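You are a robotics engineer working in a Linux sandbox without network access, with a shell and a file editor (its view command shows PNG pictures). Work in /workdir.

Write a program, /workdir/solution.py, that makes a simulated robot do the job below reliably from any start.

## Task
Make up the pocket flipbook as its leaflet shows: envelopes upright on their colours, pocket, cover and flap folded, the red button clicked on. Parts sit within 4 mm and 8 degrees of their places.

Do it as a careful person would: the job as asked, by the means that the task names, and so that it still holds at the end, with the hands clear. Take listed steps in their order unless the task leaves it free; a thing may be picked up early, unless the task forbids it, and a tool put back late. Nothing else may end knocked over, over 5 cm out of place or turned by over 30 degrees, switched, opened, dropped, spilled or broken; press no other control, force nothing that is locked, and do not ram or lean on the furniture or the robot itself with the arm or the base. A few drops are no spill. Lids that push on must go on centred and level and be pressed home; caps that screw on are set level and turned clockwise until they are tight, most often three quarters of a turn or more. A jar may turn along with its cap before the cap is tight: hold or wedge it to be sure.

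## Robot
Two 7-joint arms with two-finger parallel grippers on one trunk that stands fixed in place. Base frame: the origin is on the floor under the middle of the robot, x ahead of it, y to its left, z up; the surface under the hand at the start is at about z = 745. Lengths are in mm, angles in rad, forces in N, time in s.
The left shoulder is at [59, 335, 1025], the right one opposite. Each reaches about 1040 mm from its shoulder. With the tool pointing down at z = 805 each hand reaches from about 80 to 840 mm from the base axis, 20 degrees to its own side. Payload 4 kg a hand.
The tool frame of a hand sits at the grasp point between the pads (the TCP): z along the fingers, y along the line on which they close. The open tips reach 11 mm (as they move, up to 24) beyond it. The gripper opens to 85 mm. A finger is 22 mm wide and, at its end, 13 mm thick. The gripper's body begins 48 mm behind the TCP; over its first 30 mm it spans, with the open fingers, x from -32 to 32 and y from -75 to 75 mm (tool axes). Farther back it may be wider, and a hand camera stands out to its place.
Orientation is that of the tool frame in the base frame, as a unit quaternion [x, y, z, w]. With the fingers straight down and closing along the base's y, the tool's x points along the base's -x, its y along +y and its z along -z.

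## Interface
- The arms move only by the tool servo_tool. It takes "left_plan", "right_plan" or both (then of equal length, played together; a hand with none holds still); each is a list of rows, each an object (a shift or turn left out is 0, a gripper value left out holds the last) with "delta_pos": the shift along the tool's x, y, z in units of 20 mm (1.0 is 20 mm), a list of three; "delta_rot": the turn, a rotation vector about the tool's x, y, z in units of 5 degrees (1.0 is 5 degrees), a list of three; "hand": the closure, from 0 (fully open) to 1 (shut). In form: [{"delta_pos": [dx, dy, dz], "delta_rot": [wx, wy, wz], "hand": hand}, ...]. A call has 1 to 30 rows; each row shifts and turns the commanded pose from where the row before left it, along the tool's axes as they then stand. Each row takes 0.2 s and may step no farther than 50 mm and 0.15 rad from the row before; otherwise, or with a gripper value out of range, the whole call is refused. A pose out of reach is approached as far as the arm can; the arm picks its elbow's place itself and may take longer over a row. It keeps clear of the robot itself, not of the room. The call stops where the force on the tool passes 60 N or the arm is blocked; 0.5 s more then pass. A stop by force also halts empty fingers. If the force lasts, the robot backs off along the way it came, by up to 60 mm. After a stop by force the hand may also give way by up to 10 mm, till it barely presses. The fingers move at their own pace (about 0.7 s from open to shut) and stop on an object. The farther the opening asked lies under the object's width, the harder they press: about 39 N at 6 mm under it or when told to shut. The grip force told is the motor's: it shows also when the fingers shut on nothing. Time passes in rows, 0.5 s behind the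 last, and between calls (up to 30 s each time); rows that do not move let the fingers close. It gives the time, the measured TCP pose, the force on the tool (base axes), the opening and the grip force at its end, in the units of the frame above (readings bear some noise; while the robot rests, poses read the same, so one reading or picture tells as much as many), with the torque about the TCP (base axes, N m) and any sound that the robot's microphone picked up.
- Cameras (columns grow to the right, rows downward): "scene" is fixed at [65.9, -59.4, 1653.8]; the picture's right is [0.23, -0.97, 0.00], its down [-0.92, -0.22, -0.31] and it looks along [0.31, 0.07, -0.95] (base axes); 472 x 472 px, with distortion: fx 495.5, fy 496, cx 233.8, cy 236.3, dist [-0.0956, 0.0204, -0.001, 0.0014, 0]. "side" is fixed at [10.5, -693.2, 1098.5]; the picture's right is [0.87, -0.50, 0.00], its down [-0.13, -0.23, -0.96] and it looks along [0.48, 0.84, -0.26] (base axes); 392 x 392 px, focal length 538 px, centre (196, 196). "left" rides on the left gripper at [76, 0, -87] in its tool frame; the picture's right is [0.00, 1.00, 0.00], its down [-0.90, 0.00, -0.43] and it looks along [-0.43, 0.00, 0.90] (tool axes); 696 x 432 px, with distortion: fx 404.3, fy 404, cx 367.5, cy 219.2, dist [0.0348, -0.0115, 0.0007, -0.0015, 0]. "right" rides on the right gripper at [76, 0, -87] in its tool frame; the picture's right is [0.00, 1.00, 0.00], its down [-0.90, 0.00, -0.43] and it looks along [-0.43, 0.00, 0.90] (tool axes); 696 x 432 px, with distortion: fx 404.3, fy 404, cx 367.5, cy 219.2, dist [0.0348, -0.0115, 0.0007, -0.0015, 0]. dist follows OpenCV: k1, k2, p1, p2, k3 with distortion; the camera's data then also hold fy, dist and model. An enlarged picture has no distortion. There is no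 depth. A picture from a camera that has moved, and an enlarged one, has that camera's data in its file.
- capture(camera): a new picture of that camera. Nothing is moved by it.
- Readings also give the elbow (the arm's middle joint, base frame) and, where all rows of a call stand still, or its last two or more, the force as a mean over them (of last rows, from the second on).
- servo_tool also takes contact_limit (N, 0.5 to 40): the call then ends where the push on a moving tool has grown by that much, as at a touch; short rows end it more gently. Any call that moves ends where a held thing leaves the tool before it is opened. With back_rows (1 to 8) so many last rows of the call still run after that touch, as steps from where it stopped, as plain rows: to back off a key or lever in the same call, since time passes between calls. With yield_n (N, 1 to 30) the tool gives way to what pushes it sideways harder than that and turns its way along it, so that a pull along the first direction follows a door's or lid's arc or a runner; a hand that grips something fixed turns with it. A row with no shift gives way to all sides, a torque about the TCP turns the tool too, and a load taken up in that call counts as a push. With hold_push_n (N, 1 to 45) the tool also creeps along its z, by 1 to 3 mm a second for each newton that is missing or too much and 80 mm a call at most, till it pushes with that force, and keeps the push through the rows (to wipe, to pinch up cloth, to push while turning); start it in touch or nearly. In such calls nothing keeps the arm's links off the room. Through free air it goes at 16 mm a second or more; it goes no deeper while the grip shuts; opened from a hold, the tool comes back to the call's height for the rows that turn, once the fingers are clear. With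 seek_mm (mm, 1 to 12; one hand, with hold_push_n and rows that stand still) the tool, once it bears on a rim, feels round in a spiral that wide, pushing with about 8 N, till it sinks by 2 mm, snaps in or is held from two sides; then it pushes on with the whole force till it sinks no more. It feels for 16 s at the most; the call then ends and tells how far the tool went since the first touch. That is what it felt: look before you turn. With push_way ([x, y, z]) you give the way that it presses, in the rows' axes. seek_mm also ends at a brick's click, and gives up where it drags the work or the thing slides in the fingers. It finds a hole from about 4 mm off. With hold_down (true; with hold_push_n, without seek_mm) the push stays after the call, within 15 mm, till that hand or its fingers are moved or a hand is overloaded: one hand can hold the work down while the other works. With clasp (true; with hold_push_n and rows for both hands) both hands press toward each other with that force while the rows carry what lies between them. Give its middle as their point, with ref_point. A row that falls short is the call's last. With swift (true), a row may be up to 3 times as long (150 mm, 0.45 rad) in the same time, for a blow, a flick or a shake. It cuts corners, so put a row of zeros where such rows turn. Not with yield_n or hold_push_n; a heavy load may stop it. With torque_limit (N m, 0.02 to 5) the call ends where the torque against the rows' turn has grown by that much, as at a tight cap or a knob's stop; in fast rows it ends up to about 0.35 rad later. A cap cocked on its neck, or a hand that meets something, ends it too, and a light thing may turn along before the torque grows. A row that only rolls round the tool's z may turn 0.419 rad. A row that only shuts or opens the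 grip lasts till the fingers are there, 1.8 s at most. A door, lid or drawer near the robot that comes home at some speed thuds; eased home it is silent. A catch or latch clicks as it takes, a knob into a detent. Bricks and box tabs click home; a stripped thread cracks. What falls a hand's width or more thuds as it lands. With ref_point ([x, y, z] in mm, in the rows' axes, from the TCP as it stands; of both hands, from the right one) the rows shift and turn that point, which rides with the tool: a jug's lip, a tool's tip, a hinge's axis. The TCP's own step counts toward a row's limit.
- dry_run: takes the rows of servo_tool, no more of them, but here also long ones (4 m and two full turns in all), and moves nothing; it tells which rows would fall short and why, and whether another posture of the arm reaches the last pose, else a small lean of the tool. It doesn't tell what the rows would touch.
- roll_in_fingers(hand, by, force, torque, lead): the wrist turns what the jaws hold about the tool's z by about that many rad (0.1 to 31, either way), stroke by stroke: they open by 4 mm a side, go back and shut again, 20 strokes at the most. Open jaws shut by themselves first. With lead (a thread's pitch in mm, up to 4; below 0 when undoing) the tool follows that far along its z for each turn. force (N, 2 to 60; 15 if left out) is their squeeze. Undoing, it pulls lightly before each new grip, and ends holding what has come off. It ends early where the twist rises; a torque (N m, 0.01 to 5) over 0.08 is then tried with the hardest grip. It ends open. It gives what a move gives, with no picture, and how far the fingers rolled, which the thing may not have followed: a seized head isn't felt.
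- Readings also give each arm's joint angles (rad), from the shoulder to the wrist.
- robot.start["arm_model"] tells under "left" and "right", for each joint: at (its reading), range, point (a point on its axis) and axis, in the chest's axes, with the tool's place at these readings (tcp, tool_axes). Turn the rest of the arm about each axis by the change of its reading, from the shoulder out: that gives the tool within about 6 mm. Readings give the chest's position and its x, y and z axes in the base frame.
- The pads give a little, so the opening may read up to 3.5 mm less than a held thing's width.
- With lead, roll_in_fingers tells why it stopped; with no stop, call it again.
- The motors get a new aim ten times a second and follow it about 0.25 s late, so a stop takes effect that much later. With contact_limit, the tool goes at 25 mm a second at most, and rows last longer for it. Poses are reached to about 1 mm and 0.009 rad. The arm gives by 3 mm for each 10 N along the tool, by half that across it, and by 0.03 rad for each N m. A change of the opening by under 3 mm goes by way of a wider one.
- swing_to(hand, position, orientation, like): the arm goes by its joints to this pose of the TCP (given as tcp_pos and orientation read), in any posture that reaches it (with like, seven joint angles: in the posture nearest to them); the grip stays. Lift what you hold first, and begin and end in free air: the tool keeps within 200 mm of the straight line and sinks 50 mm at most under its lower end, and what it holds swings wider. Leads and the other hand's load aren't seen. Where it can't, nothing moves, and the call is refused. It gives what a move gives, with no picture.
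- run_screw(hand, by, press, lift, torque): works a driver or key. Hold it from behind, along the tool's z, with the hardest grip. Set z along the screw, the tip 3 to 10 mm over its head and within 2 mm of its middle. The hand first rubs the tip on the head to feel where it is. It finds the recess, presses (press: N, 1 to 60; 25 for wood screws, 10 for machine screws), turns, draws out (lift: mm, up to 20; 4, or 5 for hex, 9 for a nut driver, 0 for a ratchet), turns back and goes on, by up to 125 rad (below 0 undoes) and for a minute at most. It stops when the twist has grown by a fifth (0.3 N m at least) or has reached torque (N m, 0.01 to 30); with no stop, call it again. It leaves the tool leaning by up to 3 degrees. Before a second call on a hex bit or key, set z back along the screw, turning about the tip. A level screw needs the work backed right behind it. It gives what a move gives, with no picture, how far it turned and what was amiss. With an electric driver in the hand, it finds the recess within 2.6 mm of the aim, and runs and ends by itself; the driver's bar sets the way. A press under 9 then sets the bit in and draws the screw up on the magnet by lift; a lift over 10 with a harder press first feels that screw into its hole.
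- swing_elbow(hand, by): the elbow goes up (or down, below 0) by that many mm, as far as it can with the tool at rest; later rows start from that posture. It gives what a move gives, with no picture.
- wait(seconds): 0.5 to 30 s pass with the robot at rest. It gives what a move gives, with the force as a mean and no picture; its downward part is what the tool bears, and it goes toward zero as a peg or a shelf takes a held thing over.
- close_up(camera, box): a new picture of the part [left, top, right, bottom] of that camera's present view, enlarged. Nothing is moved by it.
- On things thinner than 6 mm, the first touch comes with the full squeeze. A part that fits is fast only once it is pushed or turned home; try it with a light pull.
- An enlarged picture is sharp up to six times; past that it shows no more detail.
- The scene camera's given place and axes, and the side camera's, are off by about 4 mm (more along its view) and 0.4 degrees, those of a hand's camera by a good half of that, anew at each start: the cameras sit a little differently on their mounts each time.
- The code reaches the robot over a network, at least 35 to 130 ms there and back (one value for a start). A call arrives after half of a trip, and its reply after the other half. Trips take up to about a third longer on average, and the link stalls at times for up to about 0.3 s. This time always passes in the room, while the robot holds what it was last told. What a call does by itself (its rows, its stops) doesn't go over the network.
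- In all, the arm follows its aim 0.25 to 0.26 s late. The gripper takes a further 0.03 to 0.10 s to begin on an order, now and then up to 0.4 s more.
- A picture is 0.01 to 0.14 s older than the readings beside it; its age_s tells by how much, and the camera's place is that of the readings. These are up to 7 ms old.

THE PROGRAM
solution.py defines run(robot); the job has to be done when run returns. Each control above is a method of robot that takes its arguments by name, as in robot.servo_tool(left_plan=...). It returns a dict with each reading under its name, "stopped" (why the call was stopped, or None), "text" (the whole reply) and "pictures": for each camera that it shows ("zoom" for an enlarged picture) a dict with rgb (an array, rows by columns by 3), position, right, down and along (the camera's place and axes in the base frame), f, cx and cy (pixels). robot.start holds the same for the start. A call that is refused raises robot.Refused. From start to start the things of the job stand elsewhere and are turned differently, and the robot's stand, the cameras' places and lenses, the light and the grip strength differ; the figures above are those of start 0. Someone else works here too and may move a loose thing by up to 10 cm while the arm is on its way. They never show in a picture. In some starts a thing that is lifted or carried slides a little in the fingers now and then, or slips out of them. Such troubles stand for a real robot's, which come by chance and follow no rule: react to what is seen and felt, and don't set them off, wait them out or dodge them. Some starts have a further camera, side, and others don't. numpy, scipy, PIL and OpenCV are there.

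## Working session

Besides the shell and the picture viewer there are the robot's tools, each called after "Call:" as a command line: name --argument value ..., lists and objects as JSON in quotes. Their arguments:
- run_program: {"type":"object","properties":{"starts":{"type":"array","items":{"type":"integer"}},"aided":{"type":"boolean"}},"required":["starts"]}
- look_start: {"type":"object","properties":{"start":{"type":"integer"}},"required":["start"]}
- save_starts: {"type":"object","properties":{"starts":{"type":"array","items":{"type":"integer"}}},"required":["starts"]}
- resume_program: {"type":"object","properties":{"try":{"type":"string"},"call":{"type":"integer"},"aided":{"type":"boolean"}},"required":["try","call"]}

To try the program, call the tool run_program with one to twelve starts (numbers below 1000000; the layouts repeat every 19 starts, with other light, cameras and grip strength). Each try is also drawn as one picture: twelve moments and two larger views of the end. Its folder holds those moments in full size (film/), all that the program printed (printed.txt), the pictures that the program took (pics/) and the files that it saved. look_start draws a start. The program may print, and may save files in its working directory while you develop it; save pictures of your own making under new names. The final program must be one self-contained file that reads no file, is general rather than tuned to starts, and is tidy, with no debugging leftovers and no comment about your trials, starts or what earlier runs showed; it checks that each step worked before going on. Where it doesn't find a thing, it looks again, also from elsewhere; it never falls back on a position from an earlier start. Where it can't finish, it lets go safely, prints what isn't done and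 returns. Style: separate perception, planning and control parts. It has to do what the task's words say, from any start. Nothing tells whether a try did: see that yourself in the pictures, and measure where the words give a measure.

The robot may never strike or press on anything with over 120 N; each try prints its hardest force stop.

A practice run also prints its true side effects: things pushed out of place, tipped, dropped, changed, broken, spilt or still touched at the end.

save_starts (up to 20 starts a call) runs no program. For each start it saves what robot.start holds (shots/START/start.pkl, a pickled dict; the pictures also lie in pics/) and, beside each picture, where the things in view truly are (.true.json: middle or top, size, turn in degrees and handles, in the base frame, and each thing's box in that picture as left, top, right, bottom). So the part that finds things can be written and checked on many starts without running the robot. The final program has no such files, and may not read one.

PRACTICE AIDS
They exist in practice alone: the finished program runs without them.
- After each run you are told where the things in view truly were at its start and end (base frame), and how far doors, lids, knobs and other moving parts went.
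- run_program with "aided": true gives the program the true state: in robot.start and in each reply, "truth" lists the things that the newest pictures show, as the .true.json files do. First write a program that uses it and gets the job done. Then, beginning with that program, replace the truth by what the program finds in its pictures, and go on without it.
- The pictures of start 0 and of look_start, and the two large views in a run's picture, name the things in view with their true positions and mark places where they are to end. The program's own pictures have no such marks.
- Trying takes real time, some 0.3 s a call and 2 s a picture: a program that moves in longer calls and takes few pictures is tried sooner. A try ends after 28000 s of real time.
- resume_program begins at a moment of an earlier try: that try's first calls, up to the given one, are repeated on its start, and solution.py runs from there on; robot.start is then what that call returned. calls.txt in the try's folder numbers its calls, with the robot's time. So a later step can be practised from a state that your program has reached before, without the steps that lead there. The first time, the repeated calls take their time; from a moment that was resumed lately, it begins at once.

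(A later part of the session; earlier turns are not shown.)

```bash
cd /workdir && cat src/e_ctl.py src/a_geom.py src/d_hand.py
```

```text
# ======================================================================== control

def closure(width):
    return float(np.clip(1 - width / FULL_OPEN, 0, 1))


class Arm:
    """One arm: keeps the pose that was commanded and turns waypoints into rows."""

    def __init__(self, robot, name, readings):
        self.robot, self.name, self.readings = robot, name, readings
        self.model = Kinematics(robot.start["arm_model"][name], np.array(readings["chest position"]))
        self.clicked = False
        self.sync()

    @property
    def pos(self):
        return np.array(self.readings[self.name + "_tcp_pos"], float)

    @property
    def rot(self):
        return Rotation.from_quat(self.readings[self.name + "_orientation"]).as_matrix()

    @property
    def force(self):
        return np.array(self.readings[self.name + "_ft_force"], float)

    @property
    def torque(self):
        return np.array(self.readings[self.name + "_moment"], float)

    @property
    def width(self):
        return float(self.readings[self.name + "_gripper_width"])

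    @property
    def squeeze(self):
        return float(self.readings[self.name + "_finger_force"])

    @property
    def joints(self):
        return np.array(self.readings[self.name + "_joint angles"], float)

    @property
    def tip(self):
        """Where the shut fingers are lowest."""
        return self.pos + lowest_tip(self.aim_rot)

    def holds(self, width):
        return -1.3 < self.width - width < 3 and self.squeeze > 2.5

    def sync(self):
        self.aim, self.aim_rot = self.pos, self.rot

    def trim(self):
        """With the hand unloaded, take out part of the drift that pressing leaves between command and pose."""
        self.aim = (self.aim + self.pos) / 2

    def rows(self, way, step, turn_step):
        pos, rot, rows = self.aim, self.aim_rot, []
        for goal, goal_rot in way:
            spin = Rotation.from_matrix(rot.T @ goal_rot).as_rotvec()
            count = max(1, int(np.ceil(max(np.linalg.norm(goal - pos) / step, np.linalg.norm(spin) / turn_step))))
            for _ in range(count):
                rows.append({"delta_pos": (rot.T @ (goal - pos) / count / 20).tolist(),
                             "delta_rot": (np.degrees(spin / count) / 5).tolist()})
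                rot = rot @ Rotation.from_rotvec(spin / count).as_matrix()
            pos = goal
        return rows

    def play(self, rows, **limits):
        """Run rows; True if they were stopped before their end."""
        for first in range(0, len(rows), 30):
            reply = self.robot.servo_tool(**{self.name + "_plan": rows[first:first + 30]}, **limits)
            self.readings.update(reply)
            self.clicked |= any(sound in reply["text"].partition("heard:")[2] for sound in ("snap", "click"))
            if reply["stopped"] or self.name + " hand out of reach" in reply["text"]:
                self.sync()
                return True
        return False

    def follow(self, way, step=40.0, turn_step=0.12, width=None, rest=0, **limits):
        rows = self.rows(way, step, turn_step) + [{} for _ in range(rest)]
        if width is not None:
            rows[0]["hand"] = closure(width)
        self.aim, self.aim_rot = way[-1]
        return self.play(rows, **limits)

    def go(self, pose, **options):
        return self.follow([pose], **options)

    def shift(self, by, **options):
        return self.go((self.aim + by, self.aim_rot), **options)

    def settle(self, pose, within=0.6, **options):
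        """Go to a pose in free air, and take out the error with which it was reached."""
        self.go(pose, **options)
        for _ in range(3):
            error = pose[0] - self.pos
            if np.linalg.norm(error) < within:
                break
            self.shift(0.7 * error)

    def touch(self, by, limit, step=2.0):
        """Move in a line until something is felt; True if it was."""
        start, rot, line = self.aim, self.aim_rot, unit(by)
        felt = self.shift(by, step=step, contact_limit=limit)
        if felt:
            self.aim, self.aim_rot = start + line * ((self.pos - start) @ line), rot
        return felt

    def press(self, force, way=-UP, along=(), turned=0.0, step=3.0, lead=3, stay=False):
        """Push with a force while moving through the shifts `along`; with `stay` the push lasts after the call."""
        start, rot = self.aim, self.aim_rot
        end, end_rot = start + (along[-1] if len(along) else 0), turn(UP, turned) @ rot
        rows = [{} for _ in range(lead)] + self.rows([(start + by, end_rot) for by in along], step, 0.035)
        self.play(rows, hold_push_n=force, push_way=(rot.T @ way).tolist(), **({"hold_down": True} if stay else {}))
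        give = 0.15 + 0.15 * (rot[:, 2] @ way) ** 2
        self.aim, self.aim_rot = end + way * ((self.pos - end) @ way - give * (self.force @ way)), end_rot

    def hold(self, force, depth=16.0):
        """Feel for the work below, and keep bearing down on it."""
        self.touch(-depth * UP, 3)
        self.press(force, stay=True)

    def rock(self, side, degrees, **options):
        """Turn the hand about the tip of the finger on one side, so that the other finger rises."""
        pivot = self.aim + self.aim_rot @ [0, side * (self.width / 2 + PAD), tip_reach(self.width)]
        spin = turn(self.aim_rot[:, 0], side * degrees)
        self.go((pivot + spin @ (self.aim - pivot), spin @ self.aim_rot), **options)

    def level(self):
        """Bear on the ground with open fingers, and rock the hand about the one that carries till both do."""
        self.press(4, self.aim_rot[:, 2], lead=5)
        torque = self.torque @ self.rot[:, 0]
        if abs(torque) > 0.1:
            self.rock(-np.sign(torque), -3, turn_step=0.004, torque_limit=0.7 * abs(torque))
            self.press(4, self.aim_rot[:, 2], lead=4)

    def grip(self, width):
        self.play([{"hand": closure(width)}, {}])

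    def swing(self, pose, joints):
        """Go to a pose by the joints; True if it was reached."""
        self.readings.update(self.robot.swing_to(
            hand=self.name, position=pose[0].tolist(), orientation=Rotation.from_matrix(pose[1]).as_quat().tolist(),
            like=joints.tolist()))
        reached = np.linalg.norm(self.pos - pose[0]) < 10
        self.aim, self.aim_rot = pose if reached else (self.pos, self.rot)
        return reached


class Body:
    """Both arms, moved through the air clear of each other and of the room."""

    def __init__(self, robot, room):
        readings = dict(robot.start)
        self.robot = robot
        self.arms = {hand: Arm(robot, hand, readings) for hand in HANDS}
        self.planner = Planner({hand: arm.model for hand, arm in self.arms.items()}, room)

    def beside(self, arm):
        """The space that the other arm takes up."""
        other = self.arms["right" if arm.name == "left" else "left"]
        return cKDTree(other.model.body(other.joints, other.width))

    def rise(self, arm, height=50.0):
        """Draw the fingers back along their line till they are this high."""
        missing = TABLE + height - skin((arm.pos, arm.rot), arm.width)[:, 2].min()
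        if missing > 3:
            arm.go(backed((arm.pos, arm.aim_rot), missing / max(0.5, -arm.aim_rot[2, 2])), step=15)

    def travel(self, arm, poses, width=None):
        """Go to the first of the poses, in a posture that suits them all."""
        self.rise(arm)
        if width is not None and abs(width - arm.width) > 1.5:
            arm.grip(width)
        for _ in range(3):
            joints = arm.joints
            for way in self.planner.routes(arm.name, joints, arm.width, poses, self.beside(arm)):
                try:
                    if all(arm.swing(pose, posture) for pose, posture in way):
                        return
                except self.robot.Refused:
                    pass
                if np.abs(arm.joints - joints).max() > 0.02:
                    break
            else:
                break
        raise Failed(f"the {arm.name} arm found no free way")

    def approach(self, arm, pose, width, then=(), above=8.0):
        """Travel to a pose, and come down along the fingers to just above it."""
        self.travel(arm, [backed(raised(pose, above), 70), pose, *then], width)
        arm.go(raised(pose, above), step=20)

    def park(self, arm):
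        pose = parked(arm.model)
        if np.linalg.norm(arm.pos - pose[0]) > 20:
            self.travel(arm, [pose])

    def make_way(self, hand, free=HANDS):
        """The arm of this hand, with the other one parked if it is free."""
        for other in set(free) - {hand}:
            self.park(self.arms[other])
        return self.arms[hand]
"""Makes up the pocket flipbook: envelopes, pocket, cover, flap and button.

The parts of this file: geometry and dimensions, perception, planning, control, and the job's steps.
Lengths are in mm, angles in degrees (joints in rad), forces in N.
"""
from contextlib import suppress
from functools import lru_cache, partial
from itertools import product

import cv2
import numpy as np
from scipy.optimize import least_squares
from scipy.spatial import ConvexHull, cKDTree
from scipy.spatial.transform import Rotation

# ======================================================================== geometry and dimensions

U, V, UP = np.eye(3)
TABLE = 745.0

FULL_OPEN = 85.5
PAD = 6.35

ENVELOPE = (62.0, 44.0)
ENVELOPE_THICK = 3.0
SNOWFLAKE = np.array([0.0, 9.0, ENVELOPE_THICK])
REST_TOP = 13.0
CARD_TOP = 1.2
PIN = np.array([19.0, 0.0, 18.7])
PIN_BALL = 0.8
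BUTTON_RADIUS, BUTTON_HEIGHT, BUTTON_SEAT = 8.6, 12.0, 12.6
BUTTON_PROFILE = [(0, 0), (0, 9.3), (0.8, 10.6), (2.5, 11.5), (5, 12)]
LEAFLET_WIDTH, LEAFLET_HEIGHT, LEAFLET_LEAN, LEAFLET_DOUBT = 420.0, 265.0, 32.0, 3.0


class Failed(Exception):
    """A step could not be done."""


def turn(axis, degrees):
    axis = np.asarray(axis, float)
    return Rotation.from_rotvec(axis / np.linalg.norm(axis) * np.radians(degrees)).as_matrix()


def angle_between(axes, other):
    return Rotation.from_matrix(axes.T @ other).magnitude()


def heading(degrees):
    a = np.radians(degrees)
    return np.array([np.cos(a), np.sin(a), 0.0])


def wrap(degrees):
    return (degrees + 180.0) % 360.0 - 180.0


def unit(vectors):
    return vectors / np.linalg.norm(vectors, axis=-1, keepdims=True)


def cross(a, b):
    """np.cross for two single vectors, and much quicker."""
    return np.array([a[1] * b[2] - a[2] * b[1], a[2] * b[0] - a[0] * b[2], a[0] * b[1] - a[1] * b[0]])


class Frame:
    """A frame on the table, level unless a normal is given: u to the thing's right, v toward its top, z up."""

    def __init__(self, x, y, yaw, height=0.0, normal=UP):
        self.origin = np.array([x, y, TABLE + height], float)
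        self.yaw, self.height, self.normal = float(wrap(yaw)), height, normal
        self.u = unit(cross(heading(yaw + 90), normal))
        self.v = cross(normal, self.u)
        self.rot = np.column_stack([self.u, self.v, normal])

    def at(self, points):
        return self.origin + np.asarray(points, float) @ self.rot.T

    def local(self, points):
        return (np.asarray(points, float) - self.origin) @ self.rot

    def pose(self, pose):
        """A tool pose (position, axes) given in this frame, in the base frame."""
        return self.at(pose[0]), self.rot @ pose[1]

    def local_pose(self, pose):
        return self.local(pose[0]), self.rot.T @ pose[1]

    def moved(self, u, v, yaw=0.0, height=None):
        return Frame(*self.at([u, v, 0])[:2], self.yaw + yaw, self.height if height is None else height)

    def offset(self, other):
        """How far another frame lies from this one, and by how much it is turned."""
        return np.linalg.norm((other.origin - self.origin)[:2]), abs(wrap(other.yaw - self.yaw))


class Fold:
    """A panel that hangs on the book's back by a narrow strip, with a score on either side of the strip."""

    def __init__(self, azimuth, hinge, strip, length):
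        self.azimuth, self.hinge, self.strip, self.length = azimuth, hinge, strip, length
        self.out = heading(azimuth)

    def along(self, angle):
        """The direction from the hinge to the edge of a panel that is lifted by this angle."""
        return self.out * np.cos(np.radians(angle)) + UP * np.sin(np.radians(angle))

    def point(self, strip_angle, angle, reach, side, face=-0.5):
        """A point `reach` up the panel, `side` along its hinge and `face` off its middle toward the inside."""
        root = self.out * self.hinge + self.strip * self.along(strip_angle) + 0.5 * UP
        return root + reach * self.along(angle) + face * self.along(angle + 90) + side * np.abs(np.cross(UP, self.out))

    def arc(self, start, end, count):
        """The shifts of the panel's edge as it is lifted, in so many steps, from one angle to another."""
        points = self.length * np.array([self.along(angle) for angle in np.linspace(start, end, count + 1)])
        return points[1:] - points[0]


CIRCLE = np.array([heading(angle) for angle in range(0, 360, 8)])
POCKET = Fold(-90, 60.0, 4.7, 36.0)
COVER = Fold(180, 43.0, 8.7, 83.0)
FLAP = Fold(0, 43.0, 10.8, 36.0)
POCKET_ANGLE, FLAP_ANGLE = 20.0, 22.0
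COLOURS = ("red", "cream", "blue", "green")
LABELS = {**{colour: colour + " envelope" for colour in COLOURS}, "button": "button"}
HANDS = ("left", "right")


def slot(colour, cover_angle):
    """The middle of a colour's frame in the open book."""
    side = 31.0 if colour in ("red", "blue") else -31.0
    if colour in ("blue", "cream"):
        return np.array([0.0, side, CARD_TOP])
    return COVER.point(0, cover_angle, 41.5, side, CARD_TOP - 0.5)


def corners(width, depth):
    return np.array([[-1, -1, 0], [1, -1, 0], [1, 1, 0], [-1, 1, 0]]) * [width / 2, depth / 2, 0]


def sheet(width, depth, height):
    """Points all over a level rectangle."""
    u, v = np.meshgrid(*(np.linspace(-size / 2, size / 2, int(size / 1.5)) for size in (width, depth)))
    return np.column_stack([u.ravel(), v.ravel(), np.full(u.size, height)])


def open_book_top():
    """Points all over the open book, in its frame, with the cover down as it is under a finger."""
    x, y = (axis.reshape(-1, 1) for axis in np.meshgrid(np.linspace(0, 1, 25), np.linspace(-1, 1, 60)))
    return np.vstack([sheet(188, 120, CARD_TOP) - 40.5 * U, FLAP.point(0, FLAP_ANGLE, FLAP.length * x, 45 * y, 0.7),
                      POCKET.point(0, POCKET_ANGLE, POCKET.length * x, 27.5 * x + (39 - 29.5 * x) * y, 0.7),
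                      PIN * U + 5 * CIRCLE + 8.5 * UP, PIN + 1.9 * CIRCLE])


def resting_plane(envelope, ground):
    """The plane (normal, offset) in which an envelope comes to rest, if let down on the table and these points."""
    under = np.all(np.abs(envelope.local(ground)[:, :2]) < np.array(ENVELOPE) / 2, 1)
    foot = envelope.at(corners(*ENVELOPE)) * [1, 1, 0] + TABLE * UP
    planes = ConvexHull(np.vstack([ground[under], foot, foot - 5 * UP])).equations
    planes = planes[planes[:, 2] > 0.5]
    plane = planes[((planes[:, :2] @ envelope.origin[:2] + planes[:, 3]) / planes[:, 2]).argmax()]
    return plane[:3], -plane[3]


def box_points(x, y, z, gap):
    grids = [np.linspace(a, b, int(abs(b - a) / gap) + 2) for a, b in (x, y, z)]
    points = np.stack(np.meshgrid(*grids, indexing="ij"), -1)
    shell = np.ones(points.shape[:3], bool)
    shell[1:-1, 1:-1, 1:-1] = False
    return points[shell]


def tube_points(radius, z, gap):
    angles = np.linspace(0, 2 * np.pi, int(2 * np.pi * radius / gap))
    return np.array([[radius * np.cos(a), radius * np.sin(a), k]
                     for a in angles for k in np.linspace(*z, int(abs(z[1] - z[0]) / gap) + 2)])


@lru_cache(None)
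def hand_points(width):
    """Points on the skin of the gripper, its camera and the wrist, in the tool's axes."""
    tip, half = tip_reach(width), width / 2
    finger = np.vstack([
        box_points((-11, 11), (half, half + PAD), (tip - 38, tip), 4),
        box_points((-11, 11), (half + PAD, half + 13), (tip - 38, tip - 6.5), 4),
        box_points((-14.5, 14.5), (half, min(half + 33, 75)), (tip - 61, tip - 33), 7),
        box_points((-19, 19), (0, half / 2 + 17), (-70, tip - 58), 8),
        box_points((-14, 14), (58, 75), (-70, -33), 7),
        box_points((-14, 14), (40, 70), (-95, -70), 8)])
    return np.vstack([
        finger, finger * [1, -1, 1], box_points((-19, 19), (-42, 42), (-100, -50), 10),
        tube_points(38, (-165, -98), 12), tube_points(42, (-260, -165), 14), tube_points(50, (-360, -260), 16),
        box_points((-55, -30), (-18, 18), (-122, -80), 10), box_points((65, 100), (-16, 16), (-118, -82), 9),
        box_points((35, 70), (-6, 6), (-125, -103), 10), box_points((35, 80), (-50, 50), (-163, -135), 12)])


def skin(pose, width):
    return pose[0] + hand_points(round(width)) @ pose[1].T
```

```bash
cd /workdir && cat wrap.py lg.sh fl.sh; ls; ls tries 2>/dev/null | tail -5
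```

```text
# ---- development wrapper
import pickle, time, base64, traceback
from PIL import Image
np.set_printoptions(precision=1, suppress=True, linewidth=170)
class Tap:
    def __init__(s, robot, n): s.r = robot; s.start = robot.start; s.Refused = robot.Refused; s.n = n; s.truth = []
    def __getattr__(s, name):
        f = getattr(s.r, name)
        def call(**kw):
            s.n += 1
            try: o = f(**kw)
            except s.Refused as e: s.n -= 1; print('  refused', name, str(e)[:60]); raise
            s.truth = o.get('truth', s.truth)
            if name in ('servo_tool', 'swing_to'):
                t = [e for e in o['text'].split('chest axes')[-1].split('\n')[1:] if 'changed by as much' not in e and e.strip()]
                if t or (o['stopped'] and 'changed by as much' not in o['stopped']): print('  >>', s.n, name, (o['stopped'] or '')[:150], [e[:150] for e in t])
            return o
        return call
J = None
import builtins
LOG = None
def print(*a, **k):
    global LOG
    LOG = LOG or open('log.txt', 'w'); builtins.print(*a, file=LOG, flush=True)
    if str(a[0]).startswith(('FAILED', 'ALL DONE')): builtins.print(*a)
def caller(k=2):
    import sys
    f = sys._getframe(k); names = []
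    while f and len(names) < 2:
        if f.f_code.co_name not in ('call', 'go', 'shift', 'follow', '<lambda>', 'w'): names.append(f.f_code.co_name)
        f = f.f_back
    return '<'.join(names)
_wrap = Eyes.wrap
def wrap_save(self, camera, picture):
    v = _wrap(self, camera, picture); name = f'v{self.robot.n:03d}_{camera}'
    Image.fromarray(picture['rgb']).save(name + '.png')
    d = {k: x for k, x in picture.items() if k != 'rgb'}
    d.update(truth=self.robot.truth, mount=v.mount, corr=self.corrections[camera].copy(), book=J.book and (*J.book.origin[:2], J.book.yaw),
             hands=[((a.pos, a.rot), a.width) for a in self.arms.values()] if camera in self.arms else [])
    pickle.dump(d, open(name + '.pkl', 'wb')); return v
Eyes.wrap = wrap_save
CAMS = {}
def info(tag, c=(-10, -5, 25), r=100):
    T = []
    for cam in ('side', 'scene'):
        if cam not in CAMS: continue
        v = CAMS[cam]; p = J.book.at(c); px = v.project(p); h = r * v.scale(p)
        b = np.clip([px - h, px + h], 0, v.size).astype(int)
        if np.any(b[1] - b[0] < 20): continue
        o = J.body.robot.close_up(camera=cam, box=b.ravel().tolist()); T += o.get('truth', [])
        Image.fromarray(o['pictures']['zoom']['rgb']).save(f'i{J.body.robot.n:03d}_{tag}_{cam}.png')
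    global INFO; INFO = T
    d = {t['name'].split()[-1]: t['now'] for t in T if 'now' in t}
    bk = [(J.book.local(t['centre']) - [0, 0, 10], round(t['yaw'] - J.book.yaw, 1), t['tilt']) for t in T if t['name'] == 'scored flipbook']
    env = []
    if bk and 'spine' in d and 'cover' in d:
        t = [t for t in T if t['name'] == 'scored flipbook'][0]; B = Frame(*t['centre'][:2], t['yaw']); A = d['spine'] + d['cover']; root = COVER.point(d['spine'], A, 0, 0, 0)
        for c in {tuple(t['centre']): t for t in T if 'hook' in t['name'] and (t['tilt'] > 2 or t['centre'][2] > 749)}.values():
            p = B.local(c['centre']) - root; env.append(f"(r{p @ COVER.along(A):.1f} v{p[1]:.1f} n{p @ COVER.along(A + 90):.1f} t{c['tilt'] - A:.0f})")
    print('   #', tag, ' '.join(f'{k[0]}{d[k]:.0f}' for k in ('gusset', 'pocket', 'spine', 'cover', 'wing', 'flap') if k in d), *(bk[0] if bk else ()), *sorted(env, key=lambda e: 'v-' in e), flush=True)
def log(cls, name, show):
    f = getattr(cls, name)
    def w(self, *a, **k):
        r = f(self, *a, **k); show(self, r, a, k); return r
    setattr(cls, name, w)
def at(a): return J.book.local(tips_at([0, 0, 0], a.rot, a.width)[0] * -1 + a.pos if a.width > 3 else a.tip)
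def arm_line(tag):
    def show(a, r, args, k):
        print(f' {a.robot.n} {caller(3)} {a.name[0]} {tag}', '' if r is None else r, at(a), 'F', np.round(a.force @ J.book.rot), f'w{a.width:.1f}/{a.squeeze:.0f}')
        if caller(3).split('<')[0] in WATCH or caller(3).split('<')[-1] in WATCH: info(tag)
    return show
log(Arm, 'level', lambda a, r, args, k: print('   level', np.round(a.torque @ a.rot, 2).tolist(), np.degrees(a.rot[2, :2]), at(a)))
for n in ('touch', 'press', 'grip'): log(Arm, n, lambda a, r, args, k, n=n: J.book and arm_line(n)(a, r, args, k))
log(Arm, 'follow', lambda a, r, args, k: len(args[0]) > 1 and arm_line('follow')(a, r, args, k))
def fm(F): return F and f'({F.origin[0]:.1f},{F.origin[1]:.1f},{F.yaw:.1f},h{F.height:.0f}' + (f',t{np.degrees(np.arccos(min(1, F.normal[2]))):.0f})' if F.normal[2] < 1 else ')')
def err(F, key):
    t = [t for t in J.body.robot.truth if key(t['name'])]
    if not t or not F: return ''
    t = min(t, key=lambda t: np.linalg.norm(t['centre'] - F.origin)); return f"err {F.local(t['centre'])[:2]} {wrap(t['yaw'] - F.yaw):.1f} z{t['centre'][2] - 746.5:.0f} t{t['tilt']}"
log(Finder, 'see', lambda s, r, a, k: print(f' {s.body.robot.n} see', a[0], r, fm(s.things[a[0]]), err(s.things[a[0]], lambda n: ('button' if a[0] == 'button' else 'hook') in n)))
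log(Finder, 'still_there', lambda s, r, a, k: r or print(f' {s.body.robot.n} NOT still there', a[0]))
log(Job, 'take', lambda s, r, a, k: r or print(f' {s.body.robot.n} TAKE FAILED', a[0], len(s.planner.balked), at(a[1]), a[1].force))
log(Job, 'envelope_offset', lambda s, r, a, k: print(f' offset {r:.1f}'))
for n in ('shows_pocket_folded', 'shows_book_shut'):
    globals()[n] = (lambda f, n: lambda *a: (r := f(*a), print('  ', n, r))[0])(globals()[n], n)
log(Finder, 'see_book', lambda s, r, a, k: print(f' {s.body.robot.n} book', r, fm(s.book), f'{s.cover_angle:.1f}', err(s.book, lambda n: n == 'scored flipbook')))
log(Finder, 'survey', lambda s, r, a, k: print(' corr', *s.eyes.corrections.values(), 'book', fm(s.book), 'leaflet', fm(s.room.leaflet)))
log(Planner, 'book_place', lambda s, r, a, k: print(' book_place', a[0].local(r[0].origin)[:2], round(wrap(r[0].yaw - a[0].yaw)), r[1], f'{s.book_cost(*r):.1f}'))
log(Planner, 'button_place', lambda s, r, a, k: print(' button_place', a[2].local(a[0].origin)[:2], r and a[2].local(r.origin)[:2]))
for n in ('find_pin', 'find_snowflake', 'measure_button'):
    def mk(f, n):
        def w(*a, **k):
            r = f(*a, **k)
            if n == 'find_pin' or k.get('held'): print('  ', n, r is not None and J.book.local(getattr(r, 'origin', r)), [(t['name'][-6:], J.book.local(t['centre'])) for t in J.body.robot.truth if t['name'] in ('scored flipbook', 'closure button')])
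            elif n == 'find_snowflake' and 3 < a[3] < 50: print('   snowflake', r is not None and (r - a[2]) @ J.book.rot)
            return r
        return w
    globals()[n] = mk(globals()[n], n)
def state():
    f = J.finder; fr = lambda F: F and (*map(float, F.origin[:2]), F.yaw, F.height); bl = lambda B: [(fr(b[0]), *b[1:]) for b in B]
    return dict(lifted=f.lifted, book=fr(f.book), angle=f.cover_angle, things={k: fr(v) for k, v in f.things.items()}, corr=f.eyes.corrections, leaflet=fr(J.room.leaflet),
                rests=bl(J.room.rests), kit=bl(J.room.kit), table=J.room.table, az=J.flap_azimuth, goal=fr(J.goal), aims={h: (a.aim, a.aim_rot) for h, a in J.body.arms.items()},
                start={k: v for k, v in J.body.robot.start.items() if k in ('arm_model', 'chest position')}, rd={k: v for k, v in J.left.readings.items() if k.startswith(('left_', 'right_'))},
                cams=PICS, n=J.body.robot.n)
def run(robot):
    global J, PICS
    S = pickle.loads(base64.b64decode(STATE)) if STATE else None
    if S:
        for k, v in {**S['start'], **S['rd']}.items(): robot.start.setdefault(k, v)
    tap = Tap(robot, S['n'] if S else 0); J = Job(tap)
    PICS = S['cams'] if S else {c: {**p, 'rgb': p['rgb'].shape} for c, p in robot.start['pictures'].items() if c in ('side', 'scene')}
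    for c, p in PICS.items(): CAMS[c] = View({**p, 'rgb': np.zeros(p['rgb'])}, np.eye(3), np.zeros(5))
    if S:
        fr = lambda t: t and Frame(*t); f = J.finder; bl = lambda B: [(fr(b[0]), *b[1:]) for b in B]
        f.book, f.cover_angle, f.things = fr(S['book']), S['angle'], {k: fr(v) for k, v in S['things'].items()}; f.eyes.corrections.update({k: v[:5] for k, v in S['corr'].items()})
        J.room.leaflet, J.room.rests, J.room.kit, J.room.table, J.flap_azimuth = fr(S['leaflet']), bl(S['rests']), bl(S['kit']), S['table'], S['az']
        J.goal = fr(S['goal']); f.lifted = S.get('lifted', set(COLOURS[:max(0, FIRST - 2)]))
        for h, a in J.body.arms.items(): a.aim, a.aim_rot = S['aims'][h]
    log(Arm, 'settle', lambda a, r, args, k: caller(3).startswith('feel_for_pin') and k.get('within') and (info('probe', (19, 0, 20), 40), print('   true button-pin', [J.book.local(t['centre'])[:2] - J.book.local(b['centre'])[:2] - [19, 0] for t in INFO if 'button' in t['name'] for b in INFO if b['name'] == 'scored flipbook'][:1])))
    if 'experiment' in globals(): return experiment(J)
    for k, (name, step) in enumerate(J.steps()):
        if k < FIRST: continue
        if k > LAST: break
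        pickle.dump(state(), open(f'state{k}.pkl', 'wb')); print(f'== {k} {name} @call {tap.n} t={J.left.readings["t"]:.0f}', flush=True)
        try: step()
        except (Failed, robot.Refused) as e:
            print('FAILED', name, e); J.book and info('failed')
            with suppress(Failed, robot.Refused): J.let_go()
            return
        if k >= 6: info(f'done{k}')
    print('ALL DONE', tap.n, J.left.readings['t'])
# lg.sh RUN [from-step [to-step]]
f=$(ls -d /workdir/runs/$1*/log.txt | head -1)
awk -v a=${2:-0} -v b=${3:-99} '/^== /{k=$2} k>=a&&k<=b' $f | grep -v "travel<" | sed 's/<[a-z_]*//; s/  */ /g; s/\[ /[/g; s/\. / /g; s/\.\]/]/g; s/-0 /0 /g' | cut -c1-${4:-170}
# fold summary: fl.sh RUN
for d in /workdir/runs/$1*; do n=$(basename $d); echo "--- ${n#*start}: $(grep -c 'TAKE FAILED\|NOT still' $d/log.txt) miss, $(grep -c 'slide_book.* press' $d/log.txt) slide presses, $(grep FAILED $d/log.txt | grep -v TAKE)"; sh /workdir/lg.sh $n 6 10 220 | awk '/^==/{st=$2} /square_gusset r press/{getline; g=g" "$3} /^ # done6/{print "  gusset",g,"->",$3,$4}
/ land . (follow|press)/{s=$0; sub(/ F .*/,"",s); sub(/.*\[/,"",s); sub(/\]/,"",s); split(s,a," "); getline; o=o sprintf(" %s,%s=%s", a[1],a[3], st==7? $5 $6 : $7 $8)}
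/^ # done[78]/{print "  " $2, o, "|", $3,$5,$6,$7,$8,$9,$10,$12, ($0 ~ /n[34]\./ ? "RED OFF":""); o=""} /^ # done9/{print "  " $2, $3,$4,$5,$6,$7,$8, ($0 ~ /n[34]\./ ? "RED OFF":"")} /^ # failed/{print o, $0}'; done
build.py
coll.py
collect.py
cv.sh
d1.py
dev.py
e1.py
ed.py
exp.py
exp_a.py
exp_d.py
exp_e.py
exp_g.py
exp_h.py
expl.py
fl.sh
hh.py
kin.py
lay.json
layouts.py
ld.sh
lg.sh
lib0.py
lib1.py
lx.sh
mk.sh
mkx.py
mock.py
mont.py
old
ov.py
pics
rectify.py
runs
shots
solution.py
src
start0
t1.py
t10.py
t11.py
t12.py
t13.py
t14.py
t15.py
t16.py
t17.py
t18.py
t19.py
t2.py
t20.py
t21.py
t22.py
t23.py
t24.py
t3.py
t4.py
t5.py
t6.py
t7.py
t8.py
t9.py
top.py
view
wrap.py
```

```bash
cd /workdir && sh lg.sh 071_start82 7 7 150; echo; sh lg.sh 071_start84 7 8 150 | tail -60
```

```text
== 7 the cover @call 233 t=418
 237 crease l touch True [-109 29.5 6 ] F [-1 1 -1] w64.5/0
 238 crease l press [-101.6 29.7 5.2] F [-6 0 2] w65.5/4
 239 crease l press [-33.3 29.1 78.7] F [0 1 0] w64.6/0
 241 pinch_cover l follow False [-121 29.4 21.7] F [-1 0 0] w50.3/0
 242 pinch_cover l follow False [-54.1 30.1 55.1] F [-1 0 -0] w50.3/0
 243 pinch_cover l grip [-54.2 29.4 52.1] F [-1 -1 -0] w3.8/28
 244 fold_cover l follow False [-39 29.5 57 ] F [-1 1 3] w3.8/27
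 247 hold r touch True [49 -37.7 3 ] F [1 -1 1] w0.0/22
 248 hold r press [49.2 -37.6 1.8] F [2 -4 14] w0.0/19
 249 fold_cover l grip [-39.1 29.3 57.9] F [1 -1 0] w40.1/0
 251 fold_cover l follow False [-61.1 42 60.1] F [0 0 0] w0.2/22
 252 fold_cover l follow False [-6.1 41.4 20.4] F [1 0 1] w0.2/23
 254 fold_cover r follow False [70.4 22.5 12.7] F [-1 0 0] w0.0/22
 255 hold r touch True [70.9 23.1 2.7] F [0 1 2] w0.0/22
 256 hold r press [71 23.1 1.7] F [2 -3 14] w0.0/18
 257 land<genexpr> l follow True [-11.6 41.6 14.7] F [-1 -1 2] w0.2/22
 # follow g88 p76 s111 c59 w0 f0 [3.6 -1.2 0 ] 0.5 0 (r40.9 v32.3 n1.8 t0) (r41.1 v-28.6 n1.9 t0)
 260 land<genexpr> l press [-11.4 42.2 14.1] F [-2 -1 6] w0.2/22
 # press g88 p76 s111 c58 w0 f0 [3.6 -1.2 0 ] 0.5 0 (r40.8 v32.3 n1.8 t0) (r41.9 v-29.0 n2.0 t0)
 263 land<genexpr> l press [-10.9 42.3 13.9] F [-5 0 8] w0.2/21
 # press g88 p76 s114 c56 w0 f0 [3.6 -1.2 0 ] 0.5 0 (r40.5 v32.3 n1.9 t-0) (r41.8 v-29.0 n1.1 t-0)
 266 land<genexpr> l press [-8.5 42.3 13.5] F [-7 1 6] w0.2/22
 # press g92 p79 s127 c41 w0 f0 [3.6 -1.2 0 ] 0.5 0 (r41.1 v32.4 n2.1 t0) (r41.5 v-28.5 n1.2 t0)
 269 land<genexpr> l press [-6.4 42.4 14.1] F [-5 1 6] w0.2/22
 # press g92 p79 s127 c41 w0 f0 [3.6 -1.2 0 ] 0.5 0 (r41.1 v32.4 n2.1 t0) (r41.5 v-28.5 n1.2 t0)
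 272 land<genexpr> l press [-5.5 42.3 13.9] F [-7 0 9] w0.2/22
 # press g92 p79 s127 c41 w0 f0 [3.6 -1.2 0 ] 0.5 0 (r41.1 v32.4 n2.1 t0) (r41.5 v-28.5 n1.2 t0)
 275 land<genexpr> l press [-3.3 42.3 14.5] F [-7 0 6] w0.2/22
 # press g92 p79 s127 c41 w0 f0 [3.6 -1.2 0 ] 0.5 0 (r41.1 v32.4 n2.1 t0) (r41.5 v-28.5 n1.2 t0)
 279 land<genexpr> l press [-9 42.6 14 ] F [2 0 6] w0.2/22
 # press g92 p78 s125 c44 w0 f0 [3.6 -1.2 0 ] 0.5 0 (r41.4 v32.4 n2.2 t-0) (r41.8 v-28.5 n1.2 t-0)
 282 land<genexpr> l press [-16.9 42.9 12.2] F [2 -1 6] w0.2/22
 # press g92 p78 s125 c44 w0 f0 [3.6 -1.2 0 ] 0.5 0 (r40.5 v32.8 n2.0 t-0) (r41.8 v-28.5 n1.2 t-0)
 286 land<genexpr> l follow True [-11.8 42.4 14.1] F [1 0 1] w0.2/22
 # follow g90 p79 s125 c44 w0 f0 [3.6 -1.2 0 ] 0.5 0 (r40.7 v32.8 n1.0 t-0) (r41.8 v-28.5 n1.2 t-0)
 289 land<genexpr> l press [-11.6 42.7 13.4] F [0 0 6] w0.2/22
 # press g90 p79 s125 c43 w0 f0 [3.6 -1.2 0 ] 0.5 0 (r40.5 v32.8 n2.0 t-0) (r41.8 v-28.5 n1.3 t-0)
 292 land<genexpr> l press [-11.1 42.7 13 ] F [-4 -1 8] w0.2/22
 # press g90 p80 s127 c41 w0 f0 [3.6 -1.2 0 ] 0.5 0 (r41.2 v32.4 n2.1 t0) (r41.6 v-28.5 n1.2 t0)
 295 land<genexpr> l press [-9.5 43.1 13.5] F [-6 -1 7] w0.2/22
 # press g90 p81 s127 c40 w0 f0 [3.9 -0.3 0 ] 0.5 0 (r40.7 v31.5 n2.1 t0) (r41.1 v-29.4 n1.1 t0) (r41.5 v-28.5 n1.2 t0)
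 298 land<genexpr> l press [-7.8 43.2 13.6] F [-6 1 6] w0.2/22
 # press g90 p81 s127 c40 w0 f0 [3.9 -0.3 0 ] 0.5 0 (r40.7 v31.5 n2.0 t0) (r41.5 v-28.5 n1.1 t0)
 301 land<genexpr> l press [-6 43.4 14.1] F [-7 1 8] w0.2/22
 # press g90 p81 s127 c40 w0 f0 [3.9 -0.3 0 ] 0.5 0 (r40.7 v31.5 n2.0 t0) (r41.5 v-28.5 n1.1 t0)
 304 land<genexpr> l press [-2.8 42.7 14.5] F [-8 1 8] w0.2/22
 # press g89 p82 s127 c40 w0 f0 [3.9 -0.3 0 ] 0.5 0 (r40.7 v31.5 n2.0 t0) (r41.5 v-28.5 n1.1 t0)
 308 land<genexpr> l press [-8.7 42.5 13.8] F [2 0 6] w0.2/22
 # press g89 p80 s125 c44 w0 f0 [3 0.1 0 ] 0.5 0 (r41.0 v31.5 n2.2 t-0) (r41.8 v-28.5 n1.3 t-0)
 311 land<genexpr> l press [-16.1 43.8 12.2] F [2 -1 7] w0.2/22
 # press g89 p80 s125 c44 w0 f0 [3 0.1 0 ] 0.5 0 (r41.0 v31.5 n2.2 t-0) (r41.8 v-28.5 n1.3 t-0)
 315 land<genexpr> l follow True [-11.6 42.3 14 ] F [-1 0 2] w0.2/22
 # follow g88 p81 s124 c44 w0 f0 [3 0.1 0 ] 0.5 0 (r41.2 v31.5 n1.1 t-0) (r41.8 v-28.5 n1.2 t-0)
 318 land<genexpr> l press [-10.7 42.9 12.9] F [-2 0 7] w0.2/22
 # press g89 p81 s127 c41 w0 f0 [3 0.1 0 ] -0.5 0 (r40.3 v31.6 n1.9 t0) (r42.1 v-28.4 n1.3 t0)
 321 land<genexpr> l press [-10.6 42.9 12.9] F [-5 0 7] w0.2/22
 # press g89 p81 s127 c41 w0 f0 [3 0.1 0 ] -0.5 0 (r41.5 v32.1 n2.2 t0) (r42.0 v-28.4 n1.3 t0)
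 324 land<genexpr> l press [-9.1 43.4 13.2] F [-7 0 7] w0.2/22
 # press g89 p82 s127 c40 w0 f0 [3 0.1 0 ] -0.5 0 (r41.5 v32.1 n2.2 t0) (r42.0 v-28.4 n1.3 t0)
 327 land<genexpr> l press [-5.6 43.2 14.1] F [-7 1 7] w0.2/22
 # press g89 p82 s127 c40 w0 f0 [3 0.1 0 ] -0.5 0 (r41.5 v32.1 n2.1 t0) (r42.0 v-28.4 n1.2 t0)
 330 land<genexpr> l press [-4.9 43.2 14.1] F [-6 1 8] w0.2/22
 # press g89 p82 s127 c40 w0 f0 [3 0.1 0 ] -0.5 0 (r41.5 v32.1 n2.1 t0) (r42.0 v-28.4 n1.2 t0)
 333 land<genexpr> l press [-1.8 42.8 15 ] F [-6 1 6] w0.2/22
 # press g89 p82 s127 c40 w0 f0 [3 0.1 0 ] -0.5 0 (r41.5 v32.1 n2.2 t0) (r42.0 v-28.4 n1.3 t0)
 337 land<genexpr> l press [-8.2 43 13.9] F [2 0 6] w0.2/22
 # press g89 p80 s124 c44 w0 f0 [3 0.1 0 ] -0.5 0 (r40.9 v32.5 n2.2 t-0) (r42.3 v-28.4 n1.4 t-0)
 340 land<genexpr> l press [-16 43.7 12.3] F [2 -1 7] w0.2/22
 # press g89 p80 s124 c44 w0 f0 [3 0.1 0 ] -0.5 0 (r40.9 v32.5 n2.1 t-0) (r42.3 v-28.4 n1.4 t-0)
FAILED the cover the cover's hole did not go on the stud
 # failed g88 p71 s121 c42 w0 f0 [3 0.1 0 ] -0.5 0 (r41.1 v32.9 n1.4 t0) (r42.3 v-28.0 n1.7 t0)

 # press g86 p94 s96 c84 w28 f129 [0.6 0.4 -1 ] -0.8 0 (r40.6 v32.1 n2.0 t-0) (r41.2 v-29.4 n2.0 t-0)
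 300 land r press [25 -37 18.7] F [4 -2 6] w0.0/18
 # press g86 p94 s96 c84 w30 f127 [-0.4 0.3 -1 ] -0.8 0 (r40.6 v32.1 n2.0 t-0) (r41.2 v-29.4 n2.0 t-0)
 303 land r press [20.1 -37.3 19.3] F [6 -1 6] w0.0/17
 # press g86 p94 s100 c80 w37 f121 [-3.5 0.9 -1 ] -2.8 0 (r40.9 v32.4 n2.0 t-0) (r42.8 v-30.2 n2.0 t-0)
 306 land r follow False [66.1 -36.4 20 ] F [0 -1 -0] w0.0/17
 # follow g86 p94 s100 c80 w23 f76 [-2.4 0 -1 ] -2.8 0 (r39.9 v32.2 n1.9 t-0) (r41.6 v-29.4 n1.9 t-0)
 find_pin [16.4 -1 17.9] [('ipbook', array([-2.4, 0 , 9 ])), ('button', array([-89.8, 85.8, 6 ]))]
 318 land r follow True [25.3 -37.5 20.4] F [0 -1 1] w0.0/18
 # follow g86 p94 s100 c80 w36 f122 [0.2 1 -1 ] -2.8 0 (r40.9 v32.4 n2.0 t-0) (r41.8 v-30.4 n2.0 t-0)
 321 land r press [24.4 -37.3 19.6] F [1 -1 5] w0.0/18
 # press g86 p94 s100 c80 w35 f123 [0.2 1 -1 ] -2.8 0 (r39.9 v32.2 n2.0 t-0) (r41.6 v-29.4 n2.0 t-0)
 324 land r press [24.7 -37.2 19.4] F [0 -2 5] w0.0/17
 # press g86 p94 s100 c80 w32 f126 [0.2 1 -1 ] -2.8 0 (r39.9 v32.2 n2.0 t-0) (r41.6 v-29.4 n2.0 t-0)
 327 land r press [25.5 -37.3 18.9] F [0 -1 6] w0.0/17
 # press g86 p94 s100 c80 w31 f126 [0.2 1 -1 ] -2.8 0 (r40.9 v32.4 n1.9 t-0) (r41.7 v-29.4 n1.9 t-0)
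 330 land r press [28.6 -37.5 17.9] F [-1 0 5] w0.0/18
 # press g86 p94 s100 c80 w31 f126 [0.2 1 -1 ] -2.8 0 (r40.9 v32.4 n2.0 t-0) (r41.7 v-29.4 n2.0 t-0)
 333 land r press [25.4 -37 17.9] F [6 -2 6] w0.0/17
 # press g86 p94 s100 c80 w34 f124 [-1.8 0.8 -1 ] -3.8 0 (r41.3 v32.6 n1.9 t-0) (r40.3 v32.4 n1.9 t-0) (r42.2 v-29.4 n1.9 t-0)
 336 land r press [19.8 -37.7 18.5] F [6 -2 6] w0.0/17
 # press g86 p94 s100 c80 w41 f118 [-3.9 1.5 -1 ] -5.8 0 (r40.2 v32.5 n1.9 t-0) (r42.2 v-29.6 n1.9 t-0)
 339 land r follow False [64.2 -36.5 20.6] F [0 -1 0] w0.0/17
 # follow g86 p94 s100 c80 w23 f76 [-2.7 0.6 -1 ] -5.8 0 (r40.2 v32.5 n1.9 t-0) (r41.2 v-29.8 n1.9 t-0)
 find_pin [16.2 -1.5 17.9] [('ipbook', array([-2.7, 0.6, 9 ])), ('button', array([-87.1, 86.8, 6 ]))]
 352 land r follow True [24.6 -38.2 19.5] F [0 0 1] w0.0/17
 # follow g86 p94 s100 c80 w34 f123 [0.1 2.1 -1 ] -5.8 0 (r40.4 v31.6 n1.9 t-0) (r42.2 v-29.6 n1.9 t-0)
 355 land r press [23.7 -37.8 18.9] F [0 -1 6] w0.0/18
 # press g86 p94 s100 c80 w34 f124 [0.1 2.1 -1 ] -5.8 0 (r40.4 v31.6 n2.0 t-0) (r41.2 v-29.8 n2.0 t-0)
 358 land r press [23.9 -37.8 18.4] F [0 0 8] w0.0/18
 # press g86 p94 s100 c80 w32 f126 [0.1 2.1 -1 ] -5.8 0 (r40.4 v31.6 n1.9 t-0) (r41.2 v-29.8 n1.9 t-0)
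 361 land r press [25.5 -37.9 18.3] F [-2 0 4] w0.0/17
 # press g86 p94 s100 c80 w31 f126 [0.1 2.1 -1 ] -5.8 0 (r40.4 v31.6 n1.9 t-0) (r41.2 v-29.8 n1.9 t-0)
 364 land r press [26.3 -37.7 17.8] F [0 -1 7] w0.0/18
 # press g86 p94 s100 c81 w31 f126 [0.1 2.1 -1 ] -5.8 0 (r40.4 v31.6 n1.9 t-0) (r41.4 v31.8 n1.9 t-0) (r42.2 v-29.6 n1.9 t-0)
 367 land r press [25 -37.7 17.7] F [4 -2 7] w0.0/17
 # press g86 p94 s99 c81 w31 f126 [-0.9 2 -1 ] -6.8 0 (r40.6 v32.7 n2.0 t-0) (r42.8 v-29.6 n2.0 t-0)
 370 land r press [20.1 -37.5 17.9] F [5 -1 6] w0.0/17
 # press g86 p93 s100 c80 w37 f122 [-3 2.7 -1 ] -7.8 0 (r40.3 v31.8 n2.0 t-0) (r41.3 v-30.1 n2.0 t-0)
 373 land r follow False [63.3 -36.5 19.3] F [0 0 -1] w0.0/18
 # follow g86 p93 s100 c80 w23 f76 [-2.9 1.7 -1 ] -8.8 0 (r40.7 v32.0 n1.9 t-0) (r42.5 v-28.8 n1.9 t-0) (r42.8 v-29.8 n1.9 t-0)
 find_pin [16.4 -1.1 17.9] [('ipbook', array([-1.9, 1.9, 9 ])), ('button', array([-84.3, 88.2, 6 ]))]
 386 land r follow True [23.9 -37.9 19.2] F [0 0 1] w0.0/18
 # follow g86 p93 s100 c80 w34 f123 [0.7 3 -1 ] -8.8 0 (r39.7 v31.7 n1.9 t-0) (r41.8 v-30.1 n1.9 t-0)
 389 land r press [23.4 -37.6 18.3] F [1 -1 5] w0.0/18
 # press g86 p93 s100 c80 w33 f125 [-0.3 2.9 -1 ] -8.8 0 (r40.7 v32.0 n2.0 t-0) (r42.8 v-29.8 n2.0 t-0)
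 392 land r press [23.7 -37.5 18.2] F [0 0 5] w0.0/17
 # press g86 p93 s100 c80 w31 f126 [-0.3 2.9 -1 ] -8.8 0 (r40.7 v32.0 n2.0 t-0) (r42.8 v-29.8 n2.0 t-0)
 395 land r press [25 -37.5 17.6] F [-2 0 5] w0.0/18
 # press g86 p93 s100 c80 w31 f126 [0.7 3 -1 ] -8.8 0 (r39.7 v31.7 n1.9 t-0) (r41.8 v-30.1 n1.9 t-0)
 398 land r press [26.6 -37.7 17.1] F [-1 -1 6] w0.0/17
 # press g86 p93 s100 c81 w31 f126 [0.7 3 -1 ] -8.8 0 (r40.7 v32.0 n1.9 t-0) (r41.9 v-30.1 n1.9 t-0)
 401 land r press [24.2 -37.7 16.8] F [5 -2 5] w0.0/17
 # press g86 p93 s100 c80 w33 f125 [-1.3 2.7 -1 ] -8.8 0 (r41.6 v32.3 n1.9 t-0) (r40.7 v32.0 n1.9 t-0) (r41.6 v-29.1 n1.9 t-0)
 404 land r press [19.2 -37.5 17.2] F [4 -1 7] w0.0/18
 # press g86 p93 s100 c80 w37 f121 [-3.4 3.5 -1 ] -10.8 0 (r40.5 v32.3 n1.9 t-0) (r41.6 v-29.4 n1.9 t-0)
 407 land r follow False [65 -36.2 20.6] F [0 0 -0] w0.0/17
 # follow g86 p93 s100 c80 w23 f76 [-3.3 2.5 -1 ] -11.8 0 (r40.9 v32.6 n1.9 t-0) (r42.1 v-29.4 n1.9 t-0)
FAILED the flap the flap's hole did not go on the stud
 # failed g86 p93 s100 c80 w23 f76 [-2.3 2.6 -1 ] -11.8 0 (r39.9 v32.2 n1.9 t-0) (r41.2 v-29.7 n1.9 t-0)
```

```bash
cd /workdir && sh lg.sh 071_start84 8 8 130 | head -24; for r in 071_start85 071_start80; do sh lg.sh $r 8 8 130 | head -20; done; ls runs/071_start84*/ | head -80 | tr '\n' ' '
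```

```text
== 8 the flap @call 261 t=527
 find_pin [21.8 -1.8 17.9] [('ipbook', array([2.8, -1.5, 10 ])), ('button', array([-88.5, 83.8, 6 ]))]
 269 crease r touch True [83.8 -22.2 3 ] F [0 0 0] w23.9/0
 270 crease r press [75.1 -23.7 2.9] F [5 0 1] w25.2/3
 271 crease r press [48.2 -22.8 32 ] F [2 0 0] w24.0/0
 272 raise_flap r follow False [80.1 -24.5 15.2] F [0 0 -1] w35.9/0
 274 raise_flap r follow False [15.1 -21.8 29.8] F [1 0 1] w35.9/0
 find_pin [17.5 -0.2 17.9] [('ipbook', array([-1 , 0.2, 9 ])), ('button', array([-91.3, 85.6, 6 ]))]
 285 land r follow True [23.9 -37.4 21.6] F [0 0 1] w0.0/18
 # follow g86 p94 s96 c84 w43 f117 [-0.4 0.3 -1 ] -0.8 0 (r40.6 v32.1 n2.0 t-0) (r42.3 v-30.3 n2.0 t-0) (r42.2 v-29.3 n2.0 t-0)
 288 land r press [23.9 -36.9 20.2] F [1 0 6] w0.0/18
 # press g86 p94 s96 c84 w41 f118 [-0.4 0.3 -1 ] -0.8 0 (r40.6 v32.1 n1.9 t-0) (r42.2 v-29.3 n1.9 t-0)
 291 land r press [24.3 -36.9 19.8] F [-1 0 6] w0.0/17
 # press g86 p94 s96 c84 w37 f121 [-0.4 0.3 -1 ] -0.8 0 (r40.6 v32.1 n1.9 t-0) (r42.1 v-29.3 n1.9 t-0)
 294 land r press [26.2 -37 19.6] F [-1 0 4] w0.0/17
 # press g86 p94 s96 c84 w28 f128 [-0.4 0.3 -1 ] -0.8 0 (r40.6 v32.1 n1.9 t-0) (r42.1 v-29.3 n1.9 t-0)
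 297 land r press [26.7 -36.9 19.3] F [0 0 5] w0.0/18
 # press g86 p94 s96 c84 w28 f129 [0.6 0.4 -1 ] -0.8 0 (r40.6 v32.1 n2.0 t-0) (r41.2 v-29.4 n2.0 t-0)
 300 land r press [25 -37 18.7] F [4 -2 6] w0.0/18
 # press g86 p94 s96 c84 w30 f127 [-0.4 0.3 -1 ] -0.8 0 (r40.6 v32.1 n2.0 t-0) (r41.2 v-29.4 n2.0 t-0)
 303 land r press [20.1 -37.3 19.3] F [6 -1 6] w0.0/17
 # press g86 p94 s100 c80 w37 f121 [-3.5 0.9 -1 ] -2.8 0 (r40.9 v32.4 n2.0 t-0) (r42.8 v-30.2 n2.0 t-0)
 306 land r follow False [66.1 -36.4 20 ] F [0 -1 -0] w0.0/17
 # follow g86 p94 s100 c80 w23 f76 [-2.4 0 -1 ] -2.8 0 (r39.9 v32.2 n1.9 t-0) (r41.6 v-29.4 n1.9 t-0)
== 8 the flap @call 215 t=438
 find_pin [23.2 0.3 17.9] [('ipbook', array([3.6, -0.5, 10 ])), ('button', array([17.9, 106.8, 6 ]))]
 223 crease r touch True [83.9 -21.9 3 ] F [0 -1 1] w24.0/0
 224 crease r press [75.5 -21.9 2.9] F [4 -1 2] w24.3/2
 225 crease r press [51.7 -21.9 31.9] F [0 0 0] w24.2/0
 226 raise_flap r follow False [80.2 -21.7 16.5] F [1 0 0] w36.0/0
 228 raise_flap r follow False [13.8 -21.7 29.1] F [0 0 0] w36.0/0
 find_pin [17.9 -0.1 17.9] [('ipbook', array([-1.8, 0 , 9 ])), ('button', array([13.7, 106.5, 6 ]))]
 239 land r follow True [21.9 -36.8 13.5] F [0 0 1] w0.0/29
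 # follow g70 p110 s100 c80 w95 f86 [-0.6 0.2 -1 ] -0.5 0 (r41.8 v30.4 n1.9 t-0) (r42.4 v-31.2 n1.9 t-0)
 242 land r press [22.1 -36.8 12.4] F [1 0 6] w0.0/29
 # press g70 p110 s100 c80 w95 f86 [-0.6 0.2 -1 ] -0.5 0 (r41.8 v30.4 n1.9 t-0) (r41.5 v-31.4 n1.9 t-0)
 shows_book_shut True
 246 fold_flap r press [21.8 -36.9 12.1] F [2 -1 8] w0.0/29
 # done8 g70 p110 s99 c81 w96 f86 [-1.6 0 -1 ] -0.5 0 (r41.9 v30.4 n1.9 t-0) (r42.4 v-30.3 n1.9 t-0)
== 8 the flap @call 244 t=435
 find_pin [20.5 2 17.9] [('ipbook', array([1.6, 1.2, 10 ])), ('button', array([-84.2, 82.4, 6 ]))]
 252 crease r touch True [84.3 -22.1 3 ] F [0 0 -1] w24.1/0
 253 crease r press [76.3 -22.4 3 ] F [4 1 3] w24.5/2
 254 crease r press [53.8 -22.6 31.6] F [1 0 0] w24.3/0
 255 raise_flap r follow False [79.8 -21.2 16.1] F [0 1 1] w36.0/0
 257 raise_flap r follow False [15 -22.3 28.5] F [0 0 0] w36.0/0
 find_pin [18 0.8 17.9] [('ipbook', array([-1.2, -0.1, 9 ])), ('button', array([-85.7, 80.4, 6 ]))]
 270 land r follow True [22.6 -35.7 13.6] F [-1 2 2] w0.0/34
 # follow g93 p87 s100 c80 w95 f86 [-0.2 -1 -1 ] -0.5 0 (r40.8 v29.7 n1.9 t-0) (r42.2 v-29.7 n1.9 t-0)
 273 land r press [22.6 -35.9 12.8] F [1 0 5] w0.0/33
 # press g93 p87 s100 c80 w95 f86 [-0.2 -1 -1 ] -0.5 0 (r40.8 v29.7 n1.9 t-0) (r41.3 v-30.1 n1.9 t-0)
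 shows_book_shut True
 277 fold_flap r press [22.3 -36 12.3] F [2 -1 8] w0.0/34
 # done8 g93 p87 s99 c81 w96 f86 [-0.2 -1 -1 ] -0.5 0 (r40.9 v29.7 n1.9 t-0) (r41.4 v-30.1 n1.9 t-0)
calls.txt film film.png i203_touch_side.png i204_touch_scene.png i206_press_side.png i207_press_scene.png i209_press_side.png i210_press_scene.png i212_press_side.png i213_press_scene.png i215_press_side.png i216_press_scene.png i218_press_side.png i219_press_scene.png i228_done6_side.png i229_done6_scene.png i254_follow_side.png i255_follow_scene.png i257_press_side.png i258_press_scene.png i260_done7_side.png i261_done7_scene.png i286_follow_side.png i287_follow_scene.png i289_press_side.png i290_press_scene.png i292_press_side.png i293_press_scene.png i295_press_side.png i296_press_scene.png i298_press_side.png i299_press_scene.png i301_press_side.png i302_press_scene.png i304_press_side.png i305_press_scene.png i307_follow_side.png i308_follow_scene.png i319_follow_side.png i320_follow_scene.png i322_press_side.png i323_press_scene.png i325_press_side.png i326_press_scene.png i328_press_side.png i329_press_scene.png i331_press_side.png i332_press_scene.png i334_press_side.png i335_press_scene.png i337_press_side.png i338_press_scene.png i340_follow_side.png i341_follow_scene.png i353_follow_side.png i354_follow_scene.png i356_press_side.png i357_press_scene.png i359_press_side.png i360_press_scene.png i362_press_side.png i363_press_scene.png i365_press_side.png i366_press_scene.png i368_press_side.png i369_press_scene.png i371_press_side.png i372_press_scene.png i374_follow_side.png i375_follow_scene.png i387_follow_side.png i388_follow_scene.png i390_press_side.png i391_press_scene.png i393_press_side.png i394_press_scene.png i396_press_side.png i397_press_scene.png i399_press_side.png 
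```

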